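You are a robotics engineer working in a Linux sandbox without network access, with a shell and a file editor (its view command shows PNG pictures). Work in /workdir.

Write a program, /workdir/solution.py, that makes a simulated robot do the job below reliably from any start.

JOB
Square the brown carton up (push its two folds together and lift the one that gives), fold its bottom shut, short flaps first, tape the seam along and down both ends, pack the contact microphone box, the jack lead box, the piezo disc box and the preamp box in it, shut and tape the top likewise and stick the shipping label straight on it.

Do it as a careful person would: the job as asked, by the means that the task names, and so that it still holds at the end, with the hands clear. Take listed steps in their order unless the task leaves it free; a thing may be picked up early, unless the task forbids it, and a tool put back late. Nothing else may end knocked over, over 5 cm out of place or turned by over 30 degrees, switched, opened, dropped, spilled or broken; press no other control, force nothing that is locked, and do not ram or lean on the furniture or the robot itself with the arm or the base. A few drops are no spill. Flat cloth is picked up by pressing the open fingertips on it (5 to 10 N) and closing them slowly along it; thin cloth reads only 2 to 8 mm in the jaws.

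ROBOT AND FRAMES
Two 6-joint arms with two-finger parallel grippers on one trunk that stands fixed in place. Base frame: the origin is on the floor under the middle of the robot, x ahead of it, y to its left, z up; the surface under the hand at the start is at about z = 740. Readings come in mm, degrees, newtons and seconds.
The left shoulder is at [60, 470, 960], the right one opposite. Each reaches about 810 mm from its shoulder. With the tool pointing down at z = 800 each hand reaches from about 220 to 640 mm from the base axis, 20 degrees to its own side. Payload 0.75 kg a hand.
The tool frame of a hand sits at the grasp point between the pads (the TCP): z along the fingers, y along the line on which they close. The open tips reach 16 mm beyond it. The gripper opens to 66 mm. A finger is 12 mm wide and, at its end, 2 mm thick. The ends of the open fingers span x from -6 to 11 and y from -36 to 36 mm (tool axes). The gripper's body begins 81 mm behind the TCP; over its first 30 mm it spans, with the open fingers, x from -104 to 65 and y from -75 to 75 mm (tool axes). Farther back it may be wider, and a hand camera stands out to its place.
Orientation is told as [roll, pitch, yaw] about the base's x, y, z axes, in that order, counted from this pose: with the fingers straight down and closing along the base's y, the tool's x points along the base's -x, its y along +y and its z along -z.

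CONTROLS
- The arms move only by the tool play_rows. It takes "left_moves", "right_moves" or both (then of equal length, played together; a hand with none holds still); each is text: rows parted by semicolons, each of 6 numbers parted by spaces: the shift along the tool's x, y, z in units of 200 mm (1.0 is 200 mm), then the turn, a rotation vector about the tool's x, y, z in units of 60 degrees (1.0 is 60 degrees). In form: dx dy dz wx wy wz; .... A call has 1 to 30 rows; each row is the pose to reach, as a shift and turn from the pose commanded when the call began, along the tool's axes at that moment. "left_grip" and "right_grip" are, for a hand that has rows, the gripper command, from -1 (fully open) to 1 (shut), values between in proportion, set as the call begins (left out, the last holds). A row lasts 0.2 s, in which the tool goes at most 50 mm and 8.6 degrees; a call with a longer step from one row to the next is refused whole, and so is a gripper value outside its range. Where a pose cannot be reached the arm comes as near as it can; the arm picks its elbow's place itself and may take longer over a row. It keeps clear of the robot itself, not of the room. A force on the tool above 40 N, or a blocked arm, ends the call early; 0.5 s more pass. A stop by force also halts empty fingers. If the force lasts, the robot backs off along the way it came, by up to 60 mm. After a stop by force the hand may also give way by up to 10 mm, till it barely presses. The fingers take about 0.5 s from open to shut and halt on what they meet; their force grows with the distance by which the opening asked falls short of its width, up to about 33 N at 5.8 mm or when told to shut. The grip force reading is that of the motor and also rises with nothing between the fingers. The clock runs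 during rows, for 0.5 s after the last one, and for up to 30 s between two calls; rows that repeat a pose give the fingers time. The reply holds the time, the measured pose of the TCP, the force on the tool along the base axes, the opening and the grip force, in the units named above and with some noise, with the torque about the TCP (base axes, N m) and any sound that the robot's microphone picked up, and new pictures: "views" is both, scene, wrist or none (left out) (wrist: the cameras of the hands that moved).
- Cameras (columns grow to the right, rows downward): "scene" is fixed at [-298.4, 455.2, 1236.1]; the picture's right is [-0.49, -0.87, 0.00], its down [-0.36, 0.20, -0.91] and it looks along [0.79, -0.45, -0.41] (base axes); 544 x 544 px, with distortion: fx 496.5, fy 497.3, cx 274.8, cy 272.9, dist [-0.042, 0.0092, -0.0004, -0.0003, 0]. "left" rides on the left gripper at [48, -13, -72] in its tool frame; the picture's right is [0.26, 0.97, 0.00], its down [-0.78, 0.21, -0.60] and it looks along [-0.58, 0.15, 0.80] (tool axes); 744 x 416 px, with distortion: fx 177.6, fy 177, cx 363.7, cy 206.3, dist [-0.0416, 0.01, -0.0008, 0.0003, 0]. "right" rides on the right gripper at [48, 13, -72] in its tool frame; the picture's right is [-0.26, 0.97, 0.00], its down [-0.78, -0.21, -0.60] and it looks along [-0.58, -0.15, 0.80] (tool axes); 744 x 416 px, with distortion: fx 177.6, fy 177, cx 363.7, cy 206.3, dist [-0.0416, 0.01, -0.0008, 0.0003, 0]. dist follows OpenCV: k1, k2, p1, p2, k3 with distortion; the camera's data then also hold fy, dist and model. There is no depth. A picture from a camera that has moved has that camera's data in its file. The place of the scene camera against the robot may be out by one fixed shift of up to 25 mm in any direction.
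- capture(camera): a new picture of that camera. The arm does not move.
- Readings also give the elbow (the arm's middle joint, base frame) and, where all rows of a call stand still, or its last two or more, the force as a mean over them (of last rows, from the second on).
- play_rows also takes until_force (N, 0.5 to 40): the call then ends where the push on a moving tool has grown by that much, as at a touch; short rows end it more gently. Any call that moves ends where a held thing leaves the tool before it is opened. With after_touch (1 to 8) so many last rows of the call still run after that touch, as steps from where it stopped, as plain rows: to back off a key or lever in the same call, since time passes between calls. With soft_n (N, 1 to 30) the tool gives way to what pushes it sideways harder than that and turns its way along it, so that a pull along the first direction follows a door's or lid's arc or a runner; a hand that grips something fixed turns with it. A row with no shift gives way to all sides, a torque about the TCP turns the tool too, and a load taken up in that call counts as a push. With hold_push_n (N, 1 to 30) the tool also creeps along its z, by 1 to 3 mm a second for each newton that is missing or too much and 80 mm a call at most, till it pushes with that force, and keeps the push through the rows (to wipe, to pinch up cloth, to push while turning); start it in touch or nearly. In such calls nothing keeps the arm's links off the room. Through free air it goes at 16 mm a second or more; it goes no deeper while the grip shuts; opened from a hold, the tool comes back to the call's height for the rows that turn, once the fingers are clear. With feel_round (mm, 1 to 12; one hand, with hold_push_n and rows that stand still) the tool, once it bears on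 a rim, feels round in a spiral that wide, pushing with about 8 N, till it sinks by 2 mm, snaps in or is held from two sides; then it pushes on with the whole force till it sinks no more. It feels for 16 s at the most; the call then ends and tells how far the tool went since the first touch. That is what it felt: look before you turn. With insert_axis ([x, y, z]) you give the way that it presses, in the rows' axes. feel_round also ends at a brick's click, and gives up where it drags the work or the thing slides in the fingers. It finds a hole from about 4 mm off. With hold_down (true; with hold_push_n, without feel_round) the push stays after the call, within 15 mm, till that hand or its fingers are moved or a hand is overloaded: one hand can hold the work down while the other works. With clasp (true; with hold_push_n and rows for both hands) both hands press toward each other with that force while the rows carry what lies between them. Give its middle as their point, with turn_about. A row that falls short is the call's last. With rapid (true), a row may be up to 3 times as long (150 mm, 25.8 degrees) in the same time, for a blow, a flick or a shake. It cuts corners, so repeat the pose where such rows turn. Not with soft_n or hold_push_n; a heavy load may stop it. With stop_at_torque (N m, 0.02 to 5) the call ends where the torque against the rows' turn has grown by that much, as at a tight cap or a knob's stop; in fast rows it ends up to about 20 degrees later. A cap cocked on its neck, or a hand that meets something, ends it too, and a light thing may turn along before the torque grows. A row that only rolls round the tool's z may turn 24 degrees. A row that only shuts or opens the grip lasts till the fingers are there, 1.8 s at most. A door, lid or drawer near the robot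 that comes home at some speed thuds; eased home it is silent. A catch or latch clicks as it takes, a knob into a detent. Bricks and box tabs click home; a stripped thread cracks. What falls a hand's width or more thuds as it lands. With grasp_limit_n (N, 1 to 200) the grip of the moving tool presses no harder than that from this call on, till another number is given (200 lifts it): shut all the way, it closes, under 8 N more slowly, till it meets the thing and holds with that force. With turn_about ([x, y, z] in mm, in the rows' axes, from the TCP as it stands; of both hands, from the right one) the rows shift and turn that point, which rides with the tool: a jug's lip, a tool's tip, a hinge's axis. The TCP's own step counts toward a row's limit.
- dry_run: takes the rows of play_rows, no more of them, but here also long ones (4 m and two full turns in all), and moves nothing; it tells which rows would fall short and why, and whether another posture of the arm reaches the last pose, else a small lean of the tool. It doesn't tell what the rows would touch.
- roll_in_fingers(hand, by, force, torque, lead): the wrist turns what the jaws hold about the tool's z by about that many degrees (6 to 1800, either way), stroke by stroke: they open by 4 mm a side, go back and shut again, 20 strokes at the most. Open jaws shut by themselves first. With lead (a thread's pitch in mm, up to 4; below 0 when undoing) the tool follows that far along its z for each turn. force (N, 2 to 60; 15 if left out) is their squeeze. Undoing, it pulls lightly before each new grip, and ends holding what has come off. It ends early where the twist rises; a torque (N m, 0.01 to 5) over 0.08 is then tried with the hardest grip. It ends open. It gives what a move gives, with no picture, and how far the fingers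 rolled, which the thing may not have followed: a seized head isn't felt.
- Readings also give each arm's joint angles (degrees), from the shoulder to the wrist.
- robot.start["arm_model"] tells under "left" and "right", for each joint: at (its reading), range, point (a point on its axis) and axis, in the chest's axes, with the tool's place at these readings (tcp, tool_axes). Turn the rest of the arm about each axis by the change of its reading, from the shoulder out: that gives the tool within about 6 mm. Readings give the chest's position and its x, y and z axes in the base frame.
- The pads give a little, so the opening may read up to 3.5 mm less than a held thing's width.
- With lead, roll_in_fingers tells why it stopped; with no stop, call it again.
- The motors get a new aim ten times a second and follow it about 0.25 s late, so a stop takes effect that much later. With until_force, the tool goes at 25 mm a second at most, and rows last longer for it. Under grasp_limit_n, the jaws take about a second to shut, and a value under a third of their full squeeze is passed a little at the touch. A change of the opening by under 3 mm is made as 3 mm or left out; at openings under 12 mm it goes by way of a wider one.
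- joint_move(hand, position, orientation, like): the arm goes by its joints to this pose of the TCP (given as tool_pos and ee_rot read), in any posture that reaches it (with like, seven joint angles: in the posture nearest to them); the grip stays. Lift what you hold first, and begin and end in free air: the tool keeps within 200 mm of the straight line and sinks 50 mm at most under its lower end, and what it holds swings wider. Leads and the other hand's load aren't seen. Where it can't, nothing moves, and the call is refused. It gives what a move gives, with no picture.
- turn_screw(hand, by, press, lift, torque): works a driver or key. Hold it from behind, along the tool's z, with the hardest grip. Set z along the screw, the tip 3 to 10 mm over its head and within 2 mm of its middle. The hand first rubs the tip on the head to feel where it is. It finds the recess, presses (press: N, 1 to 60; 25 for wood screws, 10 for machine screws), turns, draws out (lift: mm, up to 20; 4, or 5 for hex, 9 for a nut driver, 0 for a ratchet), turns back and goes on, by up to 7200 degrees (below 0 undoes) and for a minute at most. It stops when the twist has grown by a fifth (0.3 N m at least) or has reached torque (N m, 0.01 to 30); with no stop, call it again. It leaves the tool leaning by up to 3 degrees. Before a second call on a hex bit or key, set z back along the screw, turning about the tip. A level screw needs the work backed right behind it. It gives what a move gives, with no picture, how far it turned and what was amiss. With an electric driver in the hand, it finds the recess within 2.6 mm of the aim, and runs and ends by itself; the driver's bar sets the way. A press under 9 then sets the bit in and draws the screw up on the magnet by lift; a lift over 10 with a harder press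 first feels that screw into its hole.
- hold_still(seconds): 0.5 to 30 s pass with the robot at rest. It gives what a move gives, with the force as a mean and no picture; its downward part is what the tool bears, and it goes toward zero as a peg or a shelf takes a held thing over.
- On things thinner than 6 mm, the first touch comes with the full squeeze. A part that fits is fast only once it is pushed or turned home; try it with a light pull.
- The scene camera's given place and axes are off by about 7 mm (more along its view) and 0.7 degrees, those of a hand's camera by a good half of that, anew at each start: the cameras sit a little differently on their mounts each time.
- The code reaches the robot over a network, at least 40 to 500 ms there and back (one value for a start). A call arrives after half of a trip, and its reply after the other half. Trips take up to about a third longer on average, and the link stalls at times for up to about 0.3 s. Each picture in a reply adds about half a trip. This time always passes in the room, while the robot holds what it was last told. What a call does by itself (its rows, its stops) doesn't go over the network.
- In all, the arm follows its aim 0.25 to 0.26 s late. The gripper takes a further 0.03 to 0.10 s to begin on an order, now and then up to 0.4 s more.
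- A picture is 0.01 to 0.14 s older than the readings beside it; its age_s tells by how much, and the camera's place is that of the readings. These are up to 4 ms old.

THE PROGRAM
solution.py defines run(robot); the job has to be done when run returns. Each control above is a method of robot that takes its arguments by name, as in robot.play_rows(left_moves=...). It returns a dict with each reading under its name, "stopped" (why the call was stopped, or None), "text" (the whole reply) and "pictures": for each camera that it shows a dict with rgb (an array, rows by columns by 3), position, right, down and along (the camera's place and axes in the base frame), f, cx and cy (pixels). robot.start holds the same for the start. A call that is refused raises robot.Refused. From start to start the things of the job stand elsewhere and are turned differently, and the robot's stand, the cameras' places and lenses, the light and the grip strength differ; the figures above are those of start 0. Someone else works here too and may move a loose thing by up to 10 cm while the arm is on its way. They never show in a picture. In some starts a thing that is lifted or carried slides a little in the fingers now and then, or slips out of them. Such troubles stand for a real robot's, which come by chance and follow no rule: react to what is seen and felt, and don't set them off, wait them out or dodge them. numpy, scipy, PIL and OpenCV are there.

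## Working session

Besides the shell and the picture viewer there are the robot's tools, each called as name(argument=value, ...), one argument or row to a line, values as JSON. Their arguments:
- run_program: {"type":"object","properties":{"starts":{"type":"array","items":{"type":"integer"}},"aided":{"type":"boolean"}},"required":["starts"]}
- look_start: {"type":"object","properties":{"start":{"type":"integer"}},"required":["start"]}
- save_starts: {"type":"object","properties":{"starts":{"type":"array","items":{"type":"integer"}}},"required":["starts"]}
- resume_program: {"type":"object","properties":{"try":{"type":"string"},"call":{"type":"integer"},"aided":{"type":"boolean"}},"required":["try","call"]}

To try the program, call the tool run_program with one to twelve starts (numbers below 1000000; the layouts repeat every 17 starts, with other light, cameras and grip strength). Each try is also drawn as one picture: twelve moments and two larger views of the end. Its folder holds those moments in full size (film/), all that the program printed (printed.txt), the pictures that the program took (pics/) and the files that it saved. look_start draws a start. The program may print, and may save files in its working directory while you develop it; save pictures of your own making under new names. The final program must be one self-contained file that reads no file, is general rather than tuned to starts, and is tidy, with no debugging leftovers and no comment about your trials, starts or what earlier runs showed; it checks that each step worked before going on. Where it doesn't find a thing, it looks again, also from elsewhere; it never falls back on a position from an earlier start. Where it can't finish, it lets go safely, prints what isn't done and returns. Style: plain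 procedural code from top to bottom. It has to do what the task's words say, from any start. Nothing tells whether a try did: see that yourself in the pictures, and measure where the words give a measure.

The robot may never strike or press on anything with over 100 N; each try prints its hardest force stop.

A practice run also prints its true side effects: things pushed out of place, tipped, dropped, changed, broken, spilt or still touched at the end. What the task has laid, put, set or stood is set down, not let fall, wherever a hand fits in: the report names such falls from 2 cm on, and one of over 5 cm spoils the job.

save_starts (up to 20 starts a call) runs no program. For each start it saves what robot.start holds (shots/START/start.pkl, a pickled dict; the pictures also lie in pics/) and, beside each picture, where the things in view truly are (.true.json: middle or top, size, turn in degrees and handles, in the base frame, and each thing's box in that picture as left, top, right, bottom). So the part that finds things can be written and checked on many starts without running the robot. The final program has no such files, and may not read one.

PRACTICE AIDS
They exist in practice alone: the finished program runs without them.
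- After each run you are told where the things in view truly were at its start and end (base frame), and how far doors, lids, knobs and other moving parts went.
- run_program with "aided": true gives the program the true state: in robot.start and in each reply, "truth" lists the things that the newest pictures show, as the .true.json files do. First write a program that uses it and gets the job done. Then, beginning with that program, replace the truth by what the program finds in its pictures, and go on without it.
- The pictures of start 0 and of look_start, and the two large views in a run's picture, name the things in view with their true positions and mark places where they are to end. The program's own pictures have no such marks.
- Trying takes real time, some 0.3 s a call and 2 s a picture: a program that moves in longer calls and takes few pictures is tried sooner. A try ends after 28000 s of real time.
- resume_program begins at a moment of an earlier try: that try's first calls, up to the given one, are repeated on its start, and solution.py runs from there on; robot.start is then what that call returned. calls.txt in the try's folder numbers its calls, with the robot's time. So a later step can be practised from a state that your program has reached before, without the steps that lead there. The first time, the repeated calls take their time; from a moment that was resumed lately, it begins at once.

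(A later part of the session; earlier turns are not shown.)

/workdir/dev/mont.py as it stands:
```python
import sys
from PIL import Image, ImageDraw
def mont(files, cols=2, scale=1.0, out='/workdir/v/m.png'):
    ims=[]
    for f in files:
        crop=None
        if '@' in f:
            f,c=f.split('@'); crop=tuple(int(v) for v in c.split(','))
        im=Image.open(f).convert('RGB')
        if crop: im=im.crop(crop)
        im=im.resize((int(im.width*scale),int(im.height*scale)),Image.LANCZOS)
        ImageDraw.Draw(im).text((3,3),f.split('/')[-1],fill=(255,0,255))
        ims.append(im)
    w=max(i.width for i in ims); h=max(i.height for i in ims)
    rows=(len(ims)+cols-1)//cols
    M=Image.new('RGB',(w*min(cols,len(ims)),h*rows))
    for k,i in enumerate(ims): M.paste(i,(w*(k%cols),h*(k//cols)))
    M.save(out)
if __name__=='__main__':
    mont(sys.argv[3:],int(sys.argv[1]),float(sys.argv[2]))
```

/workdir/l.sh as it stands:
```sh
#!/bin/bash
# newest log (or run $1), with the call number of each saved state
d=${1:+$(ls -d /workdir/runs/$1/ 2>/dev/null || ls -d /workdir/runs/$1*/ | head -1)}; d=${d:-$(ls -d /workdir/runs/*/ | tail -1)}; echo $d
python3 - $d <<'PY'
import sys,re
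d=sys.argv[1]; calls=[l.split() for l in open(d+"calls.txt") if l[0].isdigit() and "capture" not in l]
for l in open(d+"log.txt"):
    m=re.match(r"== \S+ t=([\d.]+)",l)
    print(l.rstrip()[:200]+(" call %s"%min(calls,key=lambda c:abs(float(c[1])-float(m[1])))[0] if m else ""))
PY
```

```bash
cd /workdir && ./l.sh 083_start11 | cut -c1-170 | tail -14; echo; ./l.sh 083_start4 | grep -v "read \[\|late\|see#.* gun" | cut -c1-150 | sed -n '/== s4/,$p' | head -40
```

```text
lane -30 room 10
  see#29 carton 0.93 [429,-88,0] phi 90 th 2 0/0/0/0 || [424,-90,746] yaw -90 tilt 0 phi 90 th 2 b 0/0/0/-0 t ?/0/?/-0
pushed 359.7 t=126.2 | l [404,102,759] off [5,2,1] F [-3,24,9] w 0.0 | r [406,-272,758] off [7,2,2] F [-5,-25,4] w 0.0
lifted 350.7 t=130.2 | l [405,101,760] off [6,1,2] F [-1,15,9] w 0.0 | r [408,-256,822] off [8,3,5] F [1,-12,-2] w 0.0
== spread t=139.6 call 60
  see#32 carton 0.95 [430,-84,0] phi 90 th 21 0/0/0/0 || [426,-86,770] yaw -90 tilt 0 phi 89 th 21 b 0/0/0/0 t 0/0/0/?
room 21
  see#34 carton 0.93 [429,-85,0] phi 89 th 22 0/0/0/0 || [426,-85,770] yaw -90 tilt 0 th 21 b 0/0/0/0 t 0/0/0/?
in t=163.2 | l [340,331,999] off [0,1,-1] F [3,-2,1] w 0.0 | r [333,-85,807] off [-1,-1,-1] F [-4,-4,3] w 62.0
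shut t=166.1 | l [340,331,1000] off [0,1,0] F [4,-2,0] w 0.0 | r [335,-84,847] off [1,0,1] F [4,4,-7] w 2.6
stood t=173.0 | l [340,332,1001] off [0,2,1] F [2,-2,-1] w 0.0 | r [421,-63,984] off [3,-1,6] F [2,0,6] w 2.4
  see#37 carton 0.83 [422,-44,865] phi 86 th 22 -7/5/0/-0 || [416,-47,864] yaw -94 tilt 90 phi 85 th 21 b -8/-0/0/-0 t ?/?/1/1
== s2 t=189.1 call 79
FAILED in squaring it up: an arm has no posture for the next step

== s4 t=269.2 call 114
room 41
  see#52 carton 0.88 [387,-34,866] phi 139 th 88 -5/93/-1/95 || [385,-38,864] yaw -41 tilt 90 phi 139 th 87 b -3/92/-1/94 t 0/?/1/?
long t=319.9 | l [357,-10,934] off [2,2,2] F [4,-8,14] w 66.1 | r [315,-150,977] off [0,3,-1] F [6,6,-2] w 66.1
  see#54 carton 0.94 [387,-30,866] phi 142 th 92 90/92/90/92 || [386,-34,864] yaw -39 tilt 90 phi 141 th 92 b 90/90/90/90 t ?/-1/2/?
== shut t=319.9 call 147
gun t=340.8 | r [404,-283,761] off [1,-1,-1] F [1,0,3] w 22.0
== gun t=344.5 call 162
  see#61 carton 0.92 [387,-26,866] phi 142 th 93 90/92/90/92 || [387,-32,864] yaw -38 tilt 90 phi 142 th 92 b 90/90/90/90 t ?/-1/?/?
cant 3 grasp [ 6.3  0.  -8.7] [128.7  33.8 131.8]
  see#64 carton 0.92 [388,-25,866] phi 142 th 92 90/92/90/92 || [388,-31,864] yaw -38 tilt 90 phi 142 th 92 b 90/90/90/90 t ?/-1/?/?
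behind t=406.4 | l [410,30,931] off [-2,-2,3] F [-5,4,21] w 66.1
  see#65 carton 0.92 [384,-27,866] phi 142 th 92 90/92/90/92 || [384,-36,864] yaw -38 tilt 90 phi 142 th 92 b 90/90/90/90 t 1/?/?/?
  see#66 carton 0.92 [386,-26,866] phi 142 th 92 90/92/90/92 || [387,-32,864] yaw -38 tilt 90 phi 142 th 92 b 90/90/90/90 t 4/?/?/?
  see#67 carton 0.93 [387,-25,866] phi 142 th 92 90/92/90/92 || [387,-32,864] yaw -38 tilt 90 phi 142 th 92 b 90/90/90/90 t 5/?/?/?
== taped t=440.2 call 241
gun down t=461.0 | r [404,-284,760] off [0,-2,1] F [-5,-3,6] w 22.0
  see#70 carton 0.86 [386,-30,866] phi 143 th 92 78/92/90/92 || [385,-35,864] yaw -38 tilt 90 phi 142 th 92 b 90/90/90/90 t 2/-1/0/?
  see#73 carton 0.88 [385,-30,866] phi 142 th 93 78/92/90/92 || [385,-35,864] yaw -38 tilt 90 phi 142 th 92 b 90/90/90/90 t ?/-1/?/1
  tails [0.37 0.03]
  see#75 carton 0.85 [386,-30,866] phi 142 th 92 78/92/90/92 || [385,-35,864] yaw -38 tilt 90 phi 142 th 92 b 90/90/90/90 t ?/-1/?/1
== shut+ t=495.5 call 267
gun t=511.9 | r [408,-281,762] off [1,1,0] F [-2,0,2] w 21.7
== gun+ t=515.6 call 278
  see#82 carton 0.91 [384,-28,866] phi 142 th 93 78/92/90/92 || [384,-36,864] yaw -38 tilt 90 phi 142 th 92 b 90/90/90/90 t ?/-1/?/?
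cant 3 grasp [ 5.1  0.1 -9. ] [125.5  33.9 133.2]
  see#85 carton 0.91 [384,-28,866] phi 142 th 93 78/92/90/92 || [384,-36,864] yaw -38 tilt 90 th 92 b 90/90/90/90 t 1/-1/?/?
behind t=576.9 | l [408,29,931] off [-2,-3,3] F [4,-3,25] w 66.1
  see#86 carton 0.92 [385,-27,866] phi 142 th 92 78/92/90/92 || [386,-34,864] yaw -38 tilt 90 th 92 b 90/90/90/90 t 2/-1/?/?
  see#87 carton 0.92 [385,-27,866] phi 142 th 92 78/92/90/92 || [384,-35,864] yaw -38 tilt 90 th 92 b 90/90/90/90 t 2/-1/?/?
  see#88 carton 0.93 [385,-27,866] phi 142 th 92 78/92/90/92 || [384,-35,864] yaw -38 tilt 90 th 92 b 90/90/90/90 t 2/-1/?/?
== taped+ t=610.9 call 356
gun down t=632.6 | r [408,-282,762] off [1,0,2] F [-4,-4,6] w 22.0
  see#91 carton 0.87 [386,-30,866] phi 143 th 92 79/92/85/92 || [385,-35,864] yaw -38 tilt 90 phi 142 th 92 b 90/90/90/90 t 2/-1/0/?
  see#94 carton 0.86 [385,-30,866] phi 142 th 92 79/92/85/92 || [385,-35,864] yaw -38 tilt 90 phi 142 th 92 b 90/90/90/90 t ?/-1/?/1
  tails [0.37 0.02]
  see#96 carton 0.84 [386,-30,866] phi 142 th 91 79/92/85/92 || [385,-35,864] yaw -38 tilt 90 phi 142 th 92 b 90/90/90/90 t ?/-1/?/1
== shut++ t=665.9 call 383
gun t=684.4 | r [410,-282,761] off [1,0,-1] F [-2,0,3] w 22.0
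== gun++ t=688.1 call 396
```

```bash
cd /workdir && ./l.sh 083_start4 | grep "read \[" | cut -c1-130 | sed -n '18,30p'; grep tails runs/083_start*/log.txt; python3 dev/mont.py 1 0.8 runs/083_start4/ends.jpg@0,0,1440,480
```

```text
     5  14 -12 read [5,-2,7] F [-3,9,7] w 22.8 true [15,-16,10] lean -15 tip 0 c [-5,-6] L[0,2,-3] r
    40  14  -5 read [41,-1,8] F [-1,-2,2] w 22.8 true [50,-16,10] lean -7 tip 0 c [-5,-6] L[0,2,-3] r
    70  14  12 read [69,3,11] F [-2,-6,6] w 22.0 true [67,-14,11] lean 14 tip 1 c [-6,-2] L[1,2,-3] r
    92  14  28 read [78,1,10] F [-6,-9,0] w 22.0 true [75,-14,11] lean 32 tip 2 c [-4,-4] L[1,2,-3]
   108  13  40 read [113,-2,4] F [-8,-13,-7] w 22.0 true [112,-17,4] lean 39 tip 1 c [-4,-4] L[0,3,-3] r
   118   4  48 read [118,0,-4] F [-10,-13,-7] w 22.0 true [116,-14,-4] lean 47 tip -0 c [-4,-4] L[0,3,-3]
   120 -10  55 read [104,1,-15] F [-8,-12,-6] w 23.1 true [117,-17,-27] lean 49 tip 1 c [-4,-3] L[0,3,-3] r
   120 -30  59 read [105,5,-30] F [-10,-14,-4] w 23.1 true [117,-14,-43] lean 52 tip 1 c [-4,-3] L[0,2,-3]
   120 -50  59 read [105,4,-58] F [13,11,-4] w 23.1 true [118,-18,-71] lean 53 tip 1 c [-4,-3] L[0,2,-2]
   120 -50  46 read [112,-1,-38] F [12,14,-4] w 23.1 true [125,-21,-48] lean 41 tip 1 c [-4,-3] L[0,2,-3]
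   122 -50  36 read [113,-2,-47] F [9,13,-4] w 22.8 true [124,-14,-54] lean 32 tip -1 c [-4,-3] L[0,2,-3]
   150 -40  32 read [166,-4,-38] F [-6,-9,-6] w 22.8 true [174,-7,-43] lean 27 tip -3 c [-4,-3] L[1,2,-3]
   150  39  15 read [157,-2,35] F [3,4,-8] w 22.4 true [163,-5,33] lean 12 tip -3 c [-4,-3] L[1,2,-3]
runs/083_start13/log.txt:  tails [0.32 0.17]
runs/083_start4/log.txt:  tails [0.37 0.03]
runs/083_start4/log.txt:  tails [0.37 0.02]
runs/083_start4/log.txt:  tails [0.38 0.03]
runs/083_start4/log.txt:  tails [0.37 0.02]
runs/083_start4/log.txt:  tails [0.38 0.03]
runs/083_start4/log.txt:  tails [0.38 0.02]
runs/083_start4/log.txt:  tails [ 0.38 -0.  ]
runs/083_start7/log.txt:  tails [0.33 0.19]
```

View /workdir/v/m.png

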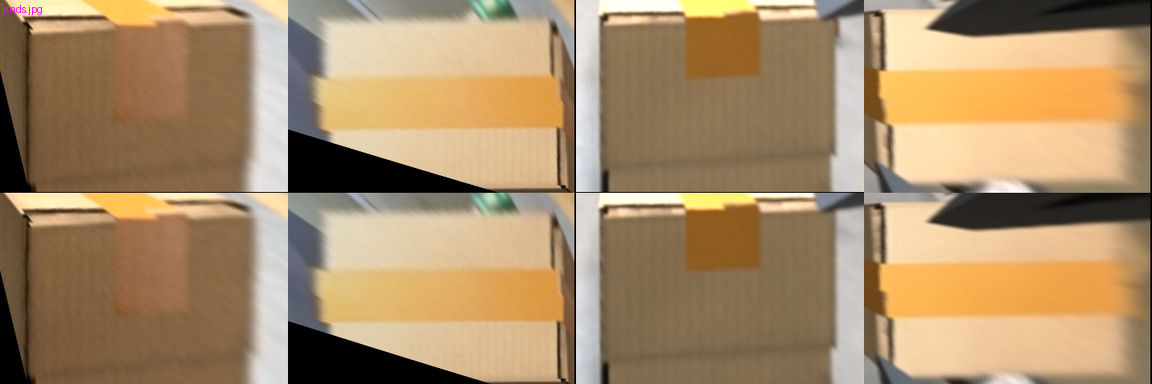

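```bash
cd /workdir && ./l.sh 083_start4 | grep "read \[\|see#.* gun" | cut -c1-130 | sed -n '3,21p'; for s in 4 7 13; do echo "start $s"; grep -h "see#.* gun.*tilt\|^cant\|^  -142\|^     5  14\|^   120 -30" runs/083_start$s/log.txt | grep -v "tilt 0 ||" | cut -c1-112 | head -12; done
```

```text
  see#58 gun 0.83 [400,-283,768] phi 12 tilt 0 || err [5, 5, -1] yaw 1 tilt 0
  see#60 gun 0.73 [-0,-0,1] phi -0 tilt 16 || err [5, 5, -1] yaw -10 tilt 17
  see#63 gun 0.73 [0,-0,2] phi -0 tilt 94 || err [3, 6, -2] yaw 47 tilt 94
  -142 -50 -40 read [-141,-1,-51] F [-1,0,-1] w 22.0 true [-145,-5,-52] lean -39 tip -3 c [-4,-3] L[-2,-6,-1]
  -130 -50 -40 read [-128,-1,-55] F [-13,14,-6] w 22.0 true [-129,-7,-52] lean -40 tip -2 c [-4,-4] L[-1,-6,-2]
  -120 -50 -40 read [-109,-2,-50] F [-17,13,-6] w 23.4 true [-124,-8,-64] lean -34 tip -2 c [-3,-8] L[-1,-1,-2]
  -120 -32 -38 read [-107,0,-29] F [-8,3,-10] w 23.8 true [-125,-7,-46] lean -31 tip -2 c [-4,-9] L[-1,-2,-1] r
  -120 -12 -30 read [-104,2,-9] F [-15,14,-4] w 23.8 true [-124,-4,-22] lean -22 tip -3 c [-4,-9] L[-1,-1,-1]
  -120  -6 -26 read [-104,3,-2] F [-8,10,-4] w 23.4 true [-126,-5,-16] lean -18 tip -2 c [-4,-9] L[-1,0,-1]
  -116   9 -21 read [-111,0,6] F [-10,13,-1] w 22.8 true [-123,-4,2] lean -16 tip -4 c [-4,-9] L[-1,0,0]
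  -114  10 -21 read [-111,1,10] F [-10,14,1] w 22.4 true [-120,-5,4] lean -17 tip -4 c [-4,-9] L[-1,0,-1]
  -110  11 -21 read [-111,0,10] F [-11,14,0] w 22.4 true [-122,-6,3] lean -16 tip -4 c [-4,-9] L[-1,0,-1]
  -108  12 -21 read [-111,-1,11] F [-11,12,-1] w 22.4 true [-121,-7,4] lean -16 tip -4 c [-4,-9] L[-1,0,-1]
  -104  13 -21 read [-110,-1,12] F [-11,13,0] w 22.4 true [-120,-8,6] lean -16 tip -4 c [-4,-9] L[-1,0,-1]
  -102  14 -21 read [-105,0,16] F [-10,12,1] w 22.4 true [-99,-6,13] lean -19 tip -3 c [-4,-9] L[-1,0,-1]
   -98  15 -21 read [-88,0,15] F [-7,12,0] w 22.0 true [-91,-7,13] lean -20 tip -3 c [-4,-9] L[-1,0,-1]
   -90  14 -20 read [-83,-2,13] F [-7,12,3] w 22.0 true [-86,-8,10] lean -19 tip -3 c [-3,-10] L[-1,0,-1] r
   -80  14 -18 read [-78,-5,9] F [-3,6,3] w 22.0 true [-74,-14,11] lean -19 tip -2 c [-4,-11] L[-1,1,-1] r
   -55  14 -16 read [-55,-4,7] F [-5,8,8] w 22.4 true [-46,-17,11] lean -19 tip -0 c [-4,-11] L[-1,1,-1] r
start 4
  see#60 gun 0.73 [-0,-0,1] phi -0 tilt 16 || err [5, 5, -1] yaw -10 tilt 17
  see#63 gun 0.73 [0,-0,2] phi -0 tilt 94 || err [3, 6, -2] yaw 47 tilt 94
cant 3 grasp [ 6.3  0.  -8.7] [128.7  33.8 131.8]
  -142 -50 -40 read [-141,-1,-51] F [-1,0,-1] w 22.0 true [-145,-5,-52] lean -39 tip -3 c [-4,-3] L[-2,-6,-1] 
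     5  14 -12 read [5,-2,7] F [-3,9,7] w 22.8 true [15,-16,10] lean -15 tip 0 c [-5,-6] L[0,2,-3] r
   120 -30  59 read [105,5,-30] F [-10,-14,-4] w 23.1 true [117,-14,-43] lean 52 tip 1 c [-4,-3] L[0,2,-3] 
  see#81 gun 0.72 [-1,-0,1] phi 0 tilt 17 || err [5, 5, -1] yaw -9 tilt 17
  see#84 gun 0.74 [-0,0,1] phi -0 tilt 93 || err [3, 6, -2] yaw 45 tilt 93
cant 3 grasp [ 5.1  0.1 -9. ] [125.5  33.9 133.2]
  -142 -50 -40 read [-143,1,-51] F [3,-4,-3] w 21.7 true [-145,-5,-51] lean -38 tip -3 c [-5,-6] L[0,3,-1] snap
     5  14 -12 read [6,0,8] F [-3,9,6] w 22.4 true [15,-15,10] lean -15 tip 0 c [-4,-5] L[0,3,-3] r
   120 -30  59 read [105,9,-29] F [-5,-9,-4] w 23.1 true [116,-5,-43] lean 52 tip -1 c [-5,-6] L[0,3,-3] 
start 7
  see#77 gun 0.75 [-3,-1,-1] phi 1 tilt 8 || err [3, 2, 0] yaw -9 tilt 8
  see#80 gun 0.78 [0,0,-0] phi -0 tilt 89 || err [1, 2, -1] yaw 40 tilt 90
cant 0 grasp [ 1.8  0.6 -7.7] [146.3  31.6 110.8]
  -142 -50 -40 read [-138,-1,-52] F [0,-1,-1] w 21.8 true [-139,-1,-52] lean -40 tip -0 c [-1,-2] L[-1,-4,0] 
     5  14 -12 read [5,-2,10] F [-2,9,5] w 22.0 true [8,-4,11] lean -13 tip 0 c [-2,-3] L[1,3,-2] r
   120 -30  59 read [107,4,-29] F [-3,-7,-3] w 23.1 true [120,-4,-42] lean 52 tip 1 c [-2,-2] L[1,3,-3] 
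  see#165 gun 0.78 [-4,-1,-1] phi 1 tilt 1 || err [3, 2, 1] yaw -10 tilt 0
  see#168 gun 0.76 [-0,0,-0] phi -0 tilt 90 || err [0, 2, -1] yaw 43 tilt 90
cant 0 grasp [ 0.9  0.6 -7.9] [159.2  31.2  91.3]
  -142 -50 -40 read [-138,-3,-52] F [5,-7,0] w 21.8 true [-140,-2,-52] lean -40 tip -0 c [-1,-2] L[-17,-5,47] 
     5  14 -12 read [-31,-16,-35] F [-6,7,-5] w 21.8 true [-34,-9,-36] lean -7 tip 0 c [-36,85] L[-1,0,11] 
  see#187 gun 0.78 [-4,-1,0] phi 1 tilt 1 || err [2, 1, 0] yaw -11 tilt 0
start 13
  see#60 gun 0.45 [-3,0,-5] phi 0 tilt 4 || err [10, 5, -7] yaw -9 tilt 0
  see#63 gun 0.33 [-2,1,-5] phi -1 tilt 91 || err [11, 11, -3] yaw 37 tilt 88
  see#83 gun 0.34 [-0,-1,-1] phi 2 tilt 3 || err [19, 5, 36] yaw -4 tilt 14
  see#86 gun 0.34 [-1,1,-4] phi -1 tilt 100 || err [-7, -9, -5] yaw 47 tilt 94
  see#100 gun 0.48 [-2,0,-6] phi 1 tilt 4 || err [10, 5, -10] yaw -5 tilt 0
  see#103 gun 0.58 [-4,0,-4] phi 1 tilt 82 || err [9, 8, -4] yaw 24 tilt 82
cant 0 grasp [-0.6 -0.2 -6.2] [157.   31.   94.1]
  see#105 gun 0.63 [-1,2,0] phi -1 tilt 89 || err [10, 6, -3] yaw 38 tilt 90
cant 0 grasp [-1.1 -2.3 -7.1] [156.2  33.3  92.3]
  -142 -50 -40 read [-143,0,-46] F [0,1,-1] w 22.0 true [-141,-10,-47] lean -38 tip -1 c [1,-8] L[-2,-1,0] 
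     5  14 -12 read [8,1,12] F [-3,7,6] w 22.0 true [12,-11,11] lean -12 tip 1 c [1,-9] L[-1,1,-4] r
   120 -30  59 read [112,1,-31] F [5,1,-1] w 22.7 true [123,-16,-42] lean 55 tip 1 c [3,-8] L[1,2,-4] r
```

```bash
cd /workdir && ./l.sh 083_start13 | grep -v "read \[\|late" | cut -c1-150 | sed -n '1,12p;/== shut t/,/== shut+ t/p' | head -30; python3 dev/mont.py 1 0.85 runs/083_start13/see_060_gun.jpg@0,0,1290,440 runs/083_start13/see_063_gun.jpg@0,0,1290,440
```

```text
/workdir/runs/083_start13/
== s0 t=0.0 call 1
  see#1 carton 0.89 [434,2,0] phi 90 th 2 0/0/0/0 || [424,10,746] yaw -90 tilt 0 th 2 b 0/0/0/? t ?/0/?/?
  see#26 contac 0.93* [609,292,769] phi -84 tilt 2 || err [0, 7, 2] yaw 1 tilt 0
  see#26 jack l 0.92* [380,382,767] phi -121 tilt 2 || err [1, 4, 2] yaw 1 tilt 0
  see#26 piezo  0.91* [326,251,764] phi -53 tilt 0 || err [3, 4, 1] yaw 2 tilt 0
  see#26 preamp 0.93* [452,284,767] phi 40 tilt 2 || err [2, 5, 1] yaw -0 tilt 0
  see#26 gun 0.92 [403,-280,768] phi 9 tilt 0 || err [9, 5, -1] yaw 1 tilt 0
  see#26 label 0.96 [410,-432,815] phi 3 tilt 0 || err [10, 3, 0] yaw 1 tilt 0
== s1 t=95.2 call 45
lane -30 room 8
  see#29 carton 0.87 [429,15,0] phi 91 th 2 0/0/0/0 || [424,10,746] yaw -90 tilt 0 phi 90 th 2 b 0/0/0/-0 t ?/0/?/-0
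== shut t=301.2 call 149
  see#56 gun 0.91 [403,-279,768] phi 9
  see#58 gun 0.85 [404,-279,768] phi 9 tilt 0 || err [10, 5, -1] yaw 1 tilt 0
gun t=318.9 | r [408,-277,761] off [1,1,0] F [-4,-2,4] w 22.0
  see#60 gun 0.45 [-3,0,-5] phi 0 tilt 4 || err [10, 5, -7] yaw -9 tilt 0
== gun t=322.5 call 163
  see#61 carton 0.71 [389,-19,865] phi 138 th 92 90/92/90/92 || [383,-26,864] yaw -43 tilt 90 phi 137 th 92 b 90/92/90/90 t ?/-1/?/?
  see#63 gun 0.33 [-2,1,-5] phi -1 tilt 91 || err [11, 11, -3] yaw 37 tilt 88
  FAILED the tape gun is not to be seen in the hand
== taped t=342.6 call 175
gun down t=360.9 | r [408,-279,761] off [0,-1,2] F [-7,-5,11] w 22.0
  see#66 carton 0.88 [405,7,865] phi 138 th 89 53/92/54/92 || [400,3,864] yaw -42 tilt 90 phi 137 th 89 b 52/92/53/88 t 2/-1/0/1
  room l 51 baseL step 10/17 ball 19 at [131, 402, 1138] | r 34 baseR step 5/17 ball 19 at [164, -401, 1121]
  see#69 carton 0.86 [404,8,865] phi 138 th 89 53/92/54/92 || [400,3,864] yaw -42 tilt 90 phi 137 th 89 b 52/92/53/88 t ?/-1/?/1
clasp 3 t=393.0 | l [378,119,899] off [1,0,-1] F [-9,17,0] w 65.9 | r [434,-107,901] off [2,-2,0] F [-5,-17,1] w 65.9
up 3 t=395.2 | l [378,119,915] off [1,0,-3] F [-4,11,-7] w 65.9 | r [433,-108,916] off [1,-3,-3] F [4,-11,-6] w 65.9
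  see#72 carton 0.86 [385,-31,865] phi 140 th 88 52/92/54/92 || [379,-34,864] yaw -40 tilt 90 phi 140 th 87 b 52/92/53/89 t ?/-1/0/?
room 41
```

View /workdir/v/m.png

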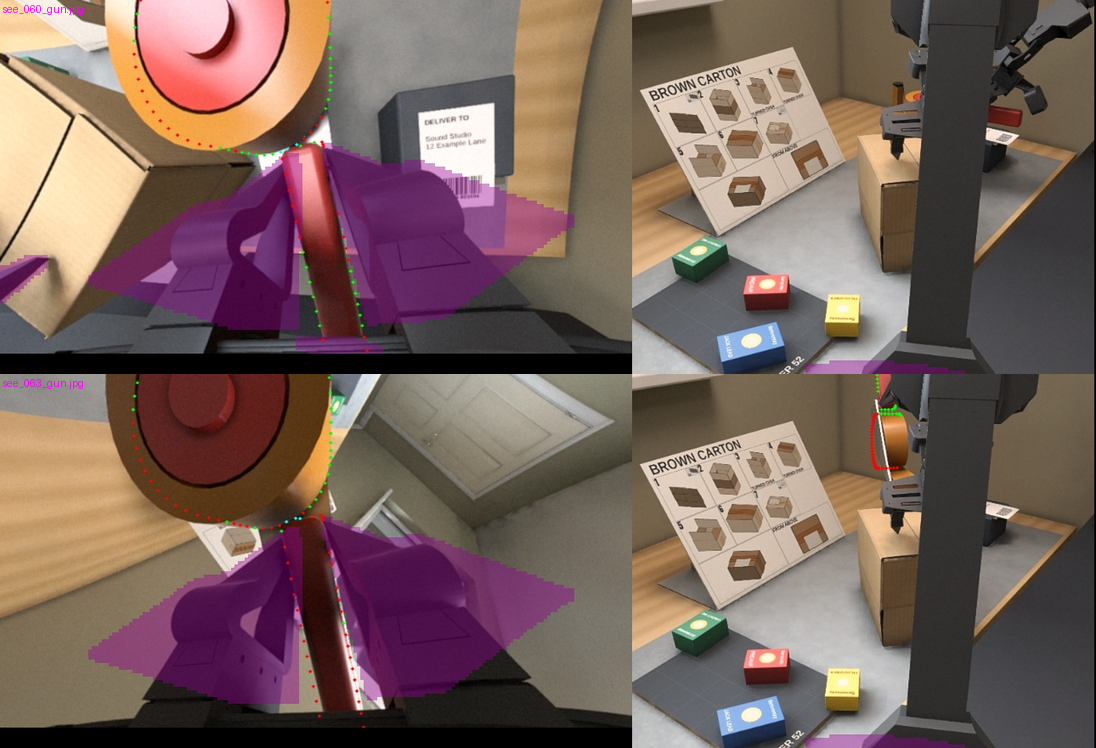

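```bash
cd /workdir && ./l.sh 083_start7 | grep -v "read \[\|see#.* gun" | cut -c1-165 | sed -n '/== s5/,/== shut+ t/p'
```

```text
== s5 t=558.4 call 306
  room l 14 preamp0 step 3/56 ball 5 at [340, 260, 831] | r 15 gun1 step 4/47 ball 5 at [424, -299, 831]
  see#93 carton 0.83 [385,-32,866] phi 140 th 92 90/92/90/92 || [384,-34,864] yaw -40 tilt 90 phi 140 th 92 b 90/91/90/90 t ?/-1/2/1
clasp 6 t=578.7 | l [351,81,845] off [-2,-2,-1] F [-9,16,3] w 66.0 | r [418,-151,847] off [5,-6,0] F [1,-12,1] w 66.0
up 5 t=580.9 | l [374,97,915] off [-3,-4,-1] F [-3,8,-6] w 66.0 | r [428,-138,916] off [5,-8,0] F [5,-10,-6] w 66.0
rolled -3 t=590.1 | l [385,101,973] off [3,-1,1] F [-5,13,1] w 66.0 | r [410,-130,969] off [-8,1,-3] F [-8,-12,0] w 66.0
  see#96 carton 0.91 [381,-12,790] phi 79 th 88 -1/-3/71/1 || [380,-14,790] yaw -101 tilt 90 phi 79 th 92 b ?/90/?/90 t -0/-1/1/1
== flipped t=610.5 call 324
  see#99 carton 0.84 [381,-13,789] phi 79 th 88 -1/1/12/1 || [380,-14,790] yaw -101 tilt 90 phi 79 th 92 b 90/?/?/90 t -0/-1/1/1
pinch t=635.0 | l [465,21,904] off [0,-1,1] F [4,-4,2] w 2.3 | r [295,-49,902] off [0,-2,-1] F [1,1,6] w 2.5
   !! 654.3 stopped in row 13 (left hand): the held thing left the tool; the commanded pose is now the measured one
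  see#102 carton 0.86 [386,-33,790] phi 114 th 88 -37/-0/-46/-2 || [386,-34,790] yaw -66 tilt 90 phi 114 th 92 b 90/90/?/90 t -44/-1/-35/1
== s6 t=660.8 call 346
  see#104 contac 0.93 [596,333,770] phi -109 tilt 1 || err [-2, 3, 3] yaw 0 tilt 0
  grasp score 9
  see#106 contac 0.93 [597,332,768] phi -109 tilt 0 || err [-1, 2, 1] yaw -0 tilt 0
held t=687.6 | l [597,330,778] off [1,2,-2] F [-1,0,4] w 50.8
  see#108 contac 0.57 [0,0,-1] phi 0 tilt 15 || err [1, 1, 0] yaw 65 tilt 15
  see#110 carton 0.84 [386,-34,790] phi 114 th 88 -38/-1/-44/1 || [386,-34,790] yaw -66 tilt 90 phi 114 th 92 b 90/90/90/? t -44/-1/-35/1
  room l 3 carton6 step 2/3 ball 0 at [332, -25, 860]
put t=712.4 | l [412,-17,785] off [-1,0,0] F [-5,9,2] w 50.8
  see#112 contac 0.52 [419,-18,765] phi 117 tilt 2 || err [0, 1, 0] yaw 1 tilt 0
== con t=717.6 call 377
  see#114 jack l 0.93 [463,426,767] phi -95 tilt 9 || err [-2, 1, 4] yaw 0 tilt 9
  grasp score 9
  see#116 jack l 0.92 [464,426,765] phi -96 tilt 11 || err [-1, 1, 2] yaw -1 tilt 9
held t=740.4 | l [464,425,776] off [1,1,0] F [-2,-1,4] w 49.3
  see#118 jack l 0.83 [-1,-0,-4] phi 1 tilt 13 || err [1, 1, -1] yaw 66 tilt 12
  see#120 carton 0.83 [386,-33,790] phi 114 th 88 -48/-2/-44/3 || [386,-34,790] yaw -66 tilt 90 phi 114 th 92 b 90/90/?/? t -44/-1/-35/1
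  room l 3 carton0 step 2/3 ball 4 at [416, 15, 857]
put t=764.2 | l [355,-40,783] off [0,1,1] F [-7,9,2] w 49.3
  see#122 jack l 0.71 [351,-48,764] phi 116 tilt 1 || err [0, 2, 1] yaw -0 tilt 0
== jac t=769.3 call 406
  see#124 piezo  0.92 [574,226,763] phi 16 tilt 18 || err [-1, 2, 2] yaw 2 tilt 18
  grasp score 7
  see#126 piezo  0.92 [574,225,762] phi 15 tilt 18 || err [-1, 1, 1] yaw 1 tilt 18
held t=789.9 | l [573,218,774] off [4,-3,2] F [3,-3,3] w 46.5
  see#128 piezo  0.80 [-1,0,-5] phi 0 tilt 15 || err [2, 2, -1] yaw -24 tilt 16
  see#130 carton 0.82 [384,-34,790] phi 115 th 88 -59/-2/-44/4 || [384,-35,790] yaw -65 tilt 90 th 92 b 90/90/90/? t -44/-1/-35/1
  room l 6 carton4 step 2/3 ball 4 at [367, 40, 906]
put t=818.3 | l [415,-17,824] off [0,0,2] F [0,-1,3] w 46.5
  see#132 piezo  0.70 [414,-20,796] phi 24 tilt 1 || err [0, 3, -1] yaw 1 tilt 0
== pie t=823.8 call 438
  see#134 preamp 0.92 [399,300,769] phi 34 tilt 1 || err [0, 2, 3] yaw -0 tilt 0
  grasp score 9
  see#136 preamp 0.92 [399,299,768] phi 34 tilt 1 || err [0, 1, 2] yaw -0 tilt 0
held t=844.5 | l [399,295,782] off [3,-1,3] F [-1,2,3] w 45.1
  see#138 preamp 0.80 [-1,-0,-7] phi 0 tilt 11 || err [0, 2, -1] yaw -25 tilt 11
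  see#140 carton 0.82 [384,-34,790] phi 115 th 88 -63/-1/-44/4 || [384,-35,790] yaw -65 tilt 90 th 92 b 90/90/90/? t -44/-1/-35/1
  room l 7 carton4 step 2/3 ball 0 at [339, 27, 901]
put t=874.0 | l [351,-46,820] off [-1,0,1] F [1,-2,2] w 45.1
  see#142 preamp 0.82 [351,-47,796] phi -154 tilt 2 || err [1, 2, 0] yaw 1 tilt 0
== pre t=879.6 call 466
  see#145 carton 0.84 [385,-35,790] phi 115 th 88 90/-1/-46/-1 || [384,-35,790] yaw -65 tilt 90 phi 115 th 92 b ?/90/?/90 t -44/-1/-35/1
== s7 t=890.8 call 470
room 18
  see#148 carton 0.88 [384,-34,790] phi 115 th 88 94/0/-6/3 || [384,-35,790] yaw -65 tilt 90 phi 115 th 92 b 90/90/90/90 t -44/-1/-35/1
creased t=911.5 | l [341,56,819] off [0,-2,2] F [-2,3,6] w 20.4 | r [434,-132,819] off [6,-4,2] F [5,2,0] w 20.5
  see#151 carton 0.87 [384,-32,791] phi 137 th 88 92/89/-45/91 || [384,-32,790] yaw -43 tilt 90 phi 137 th 92 b 90/90/90/90 t -44/89/-35/90
room 18
  see#154 carton 0.86 [385,-30,790] phi 137 th 88 -32/89/-46/90 || [384,-32,790] yaw -43 tilt 90 phi 137 th 92 b 90/90/90/90 t -44/89/-35/90
creased t=950.9 | l [308,37,815] off [-2,-1,-2] F [-1,0,2] w 18.2 | r [463,-107,818] off [4,-6,1] F [10,6,0] w 18.1
  see#157 carton 0.85 [384,-31,791] phi 137 th 88 87/94/92/94 || [383,-32,790] yaw -43 tilt 90 phi 137 th 92 b 90/90/90/90 t -44/94/-35/94
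== s8 t=965.5 call 500
  see#159 carton 0.72* [383,-28,791] phi 137 th 88 87/94/92/94 || [383,-32,790] yaw -43 tilt 90 phi 137 th 92 b 90/90/90/? t -44/94/-35/94
== shut+ t=975.9 call 507
```

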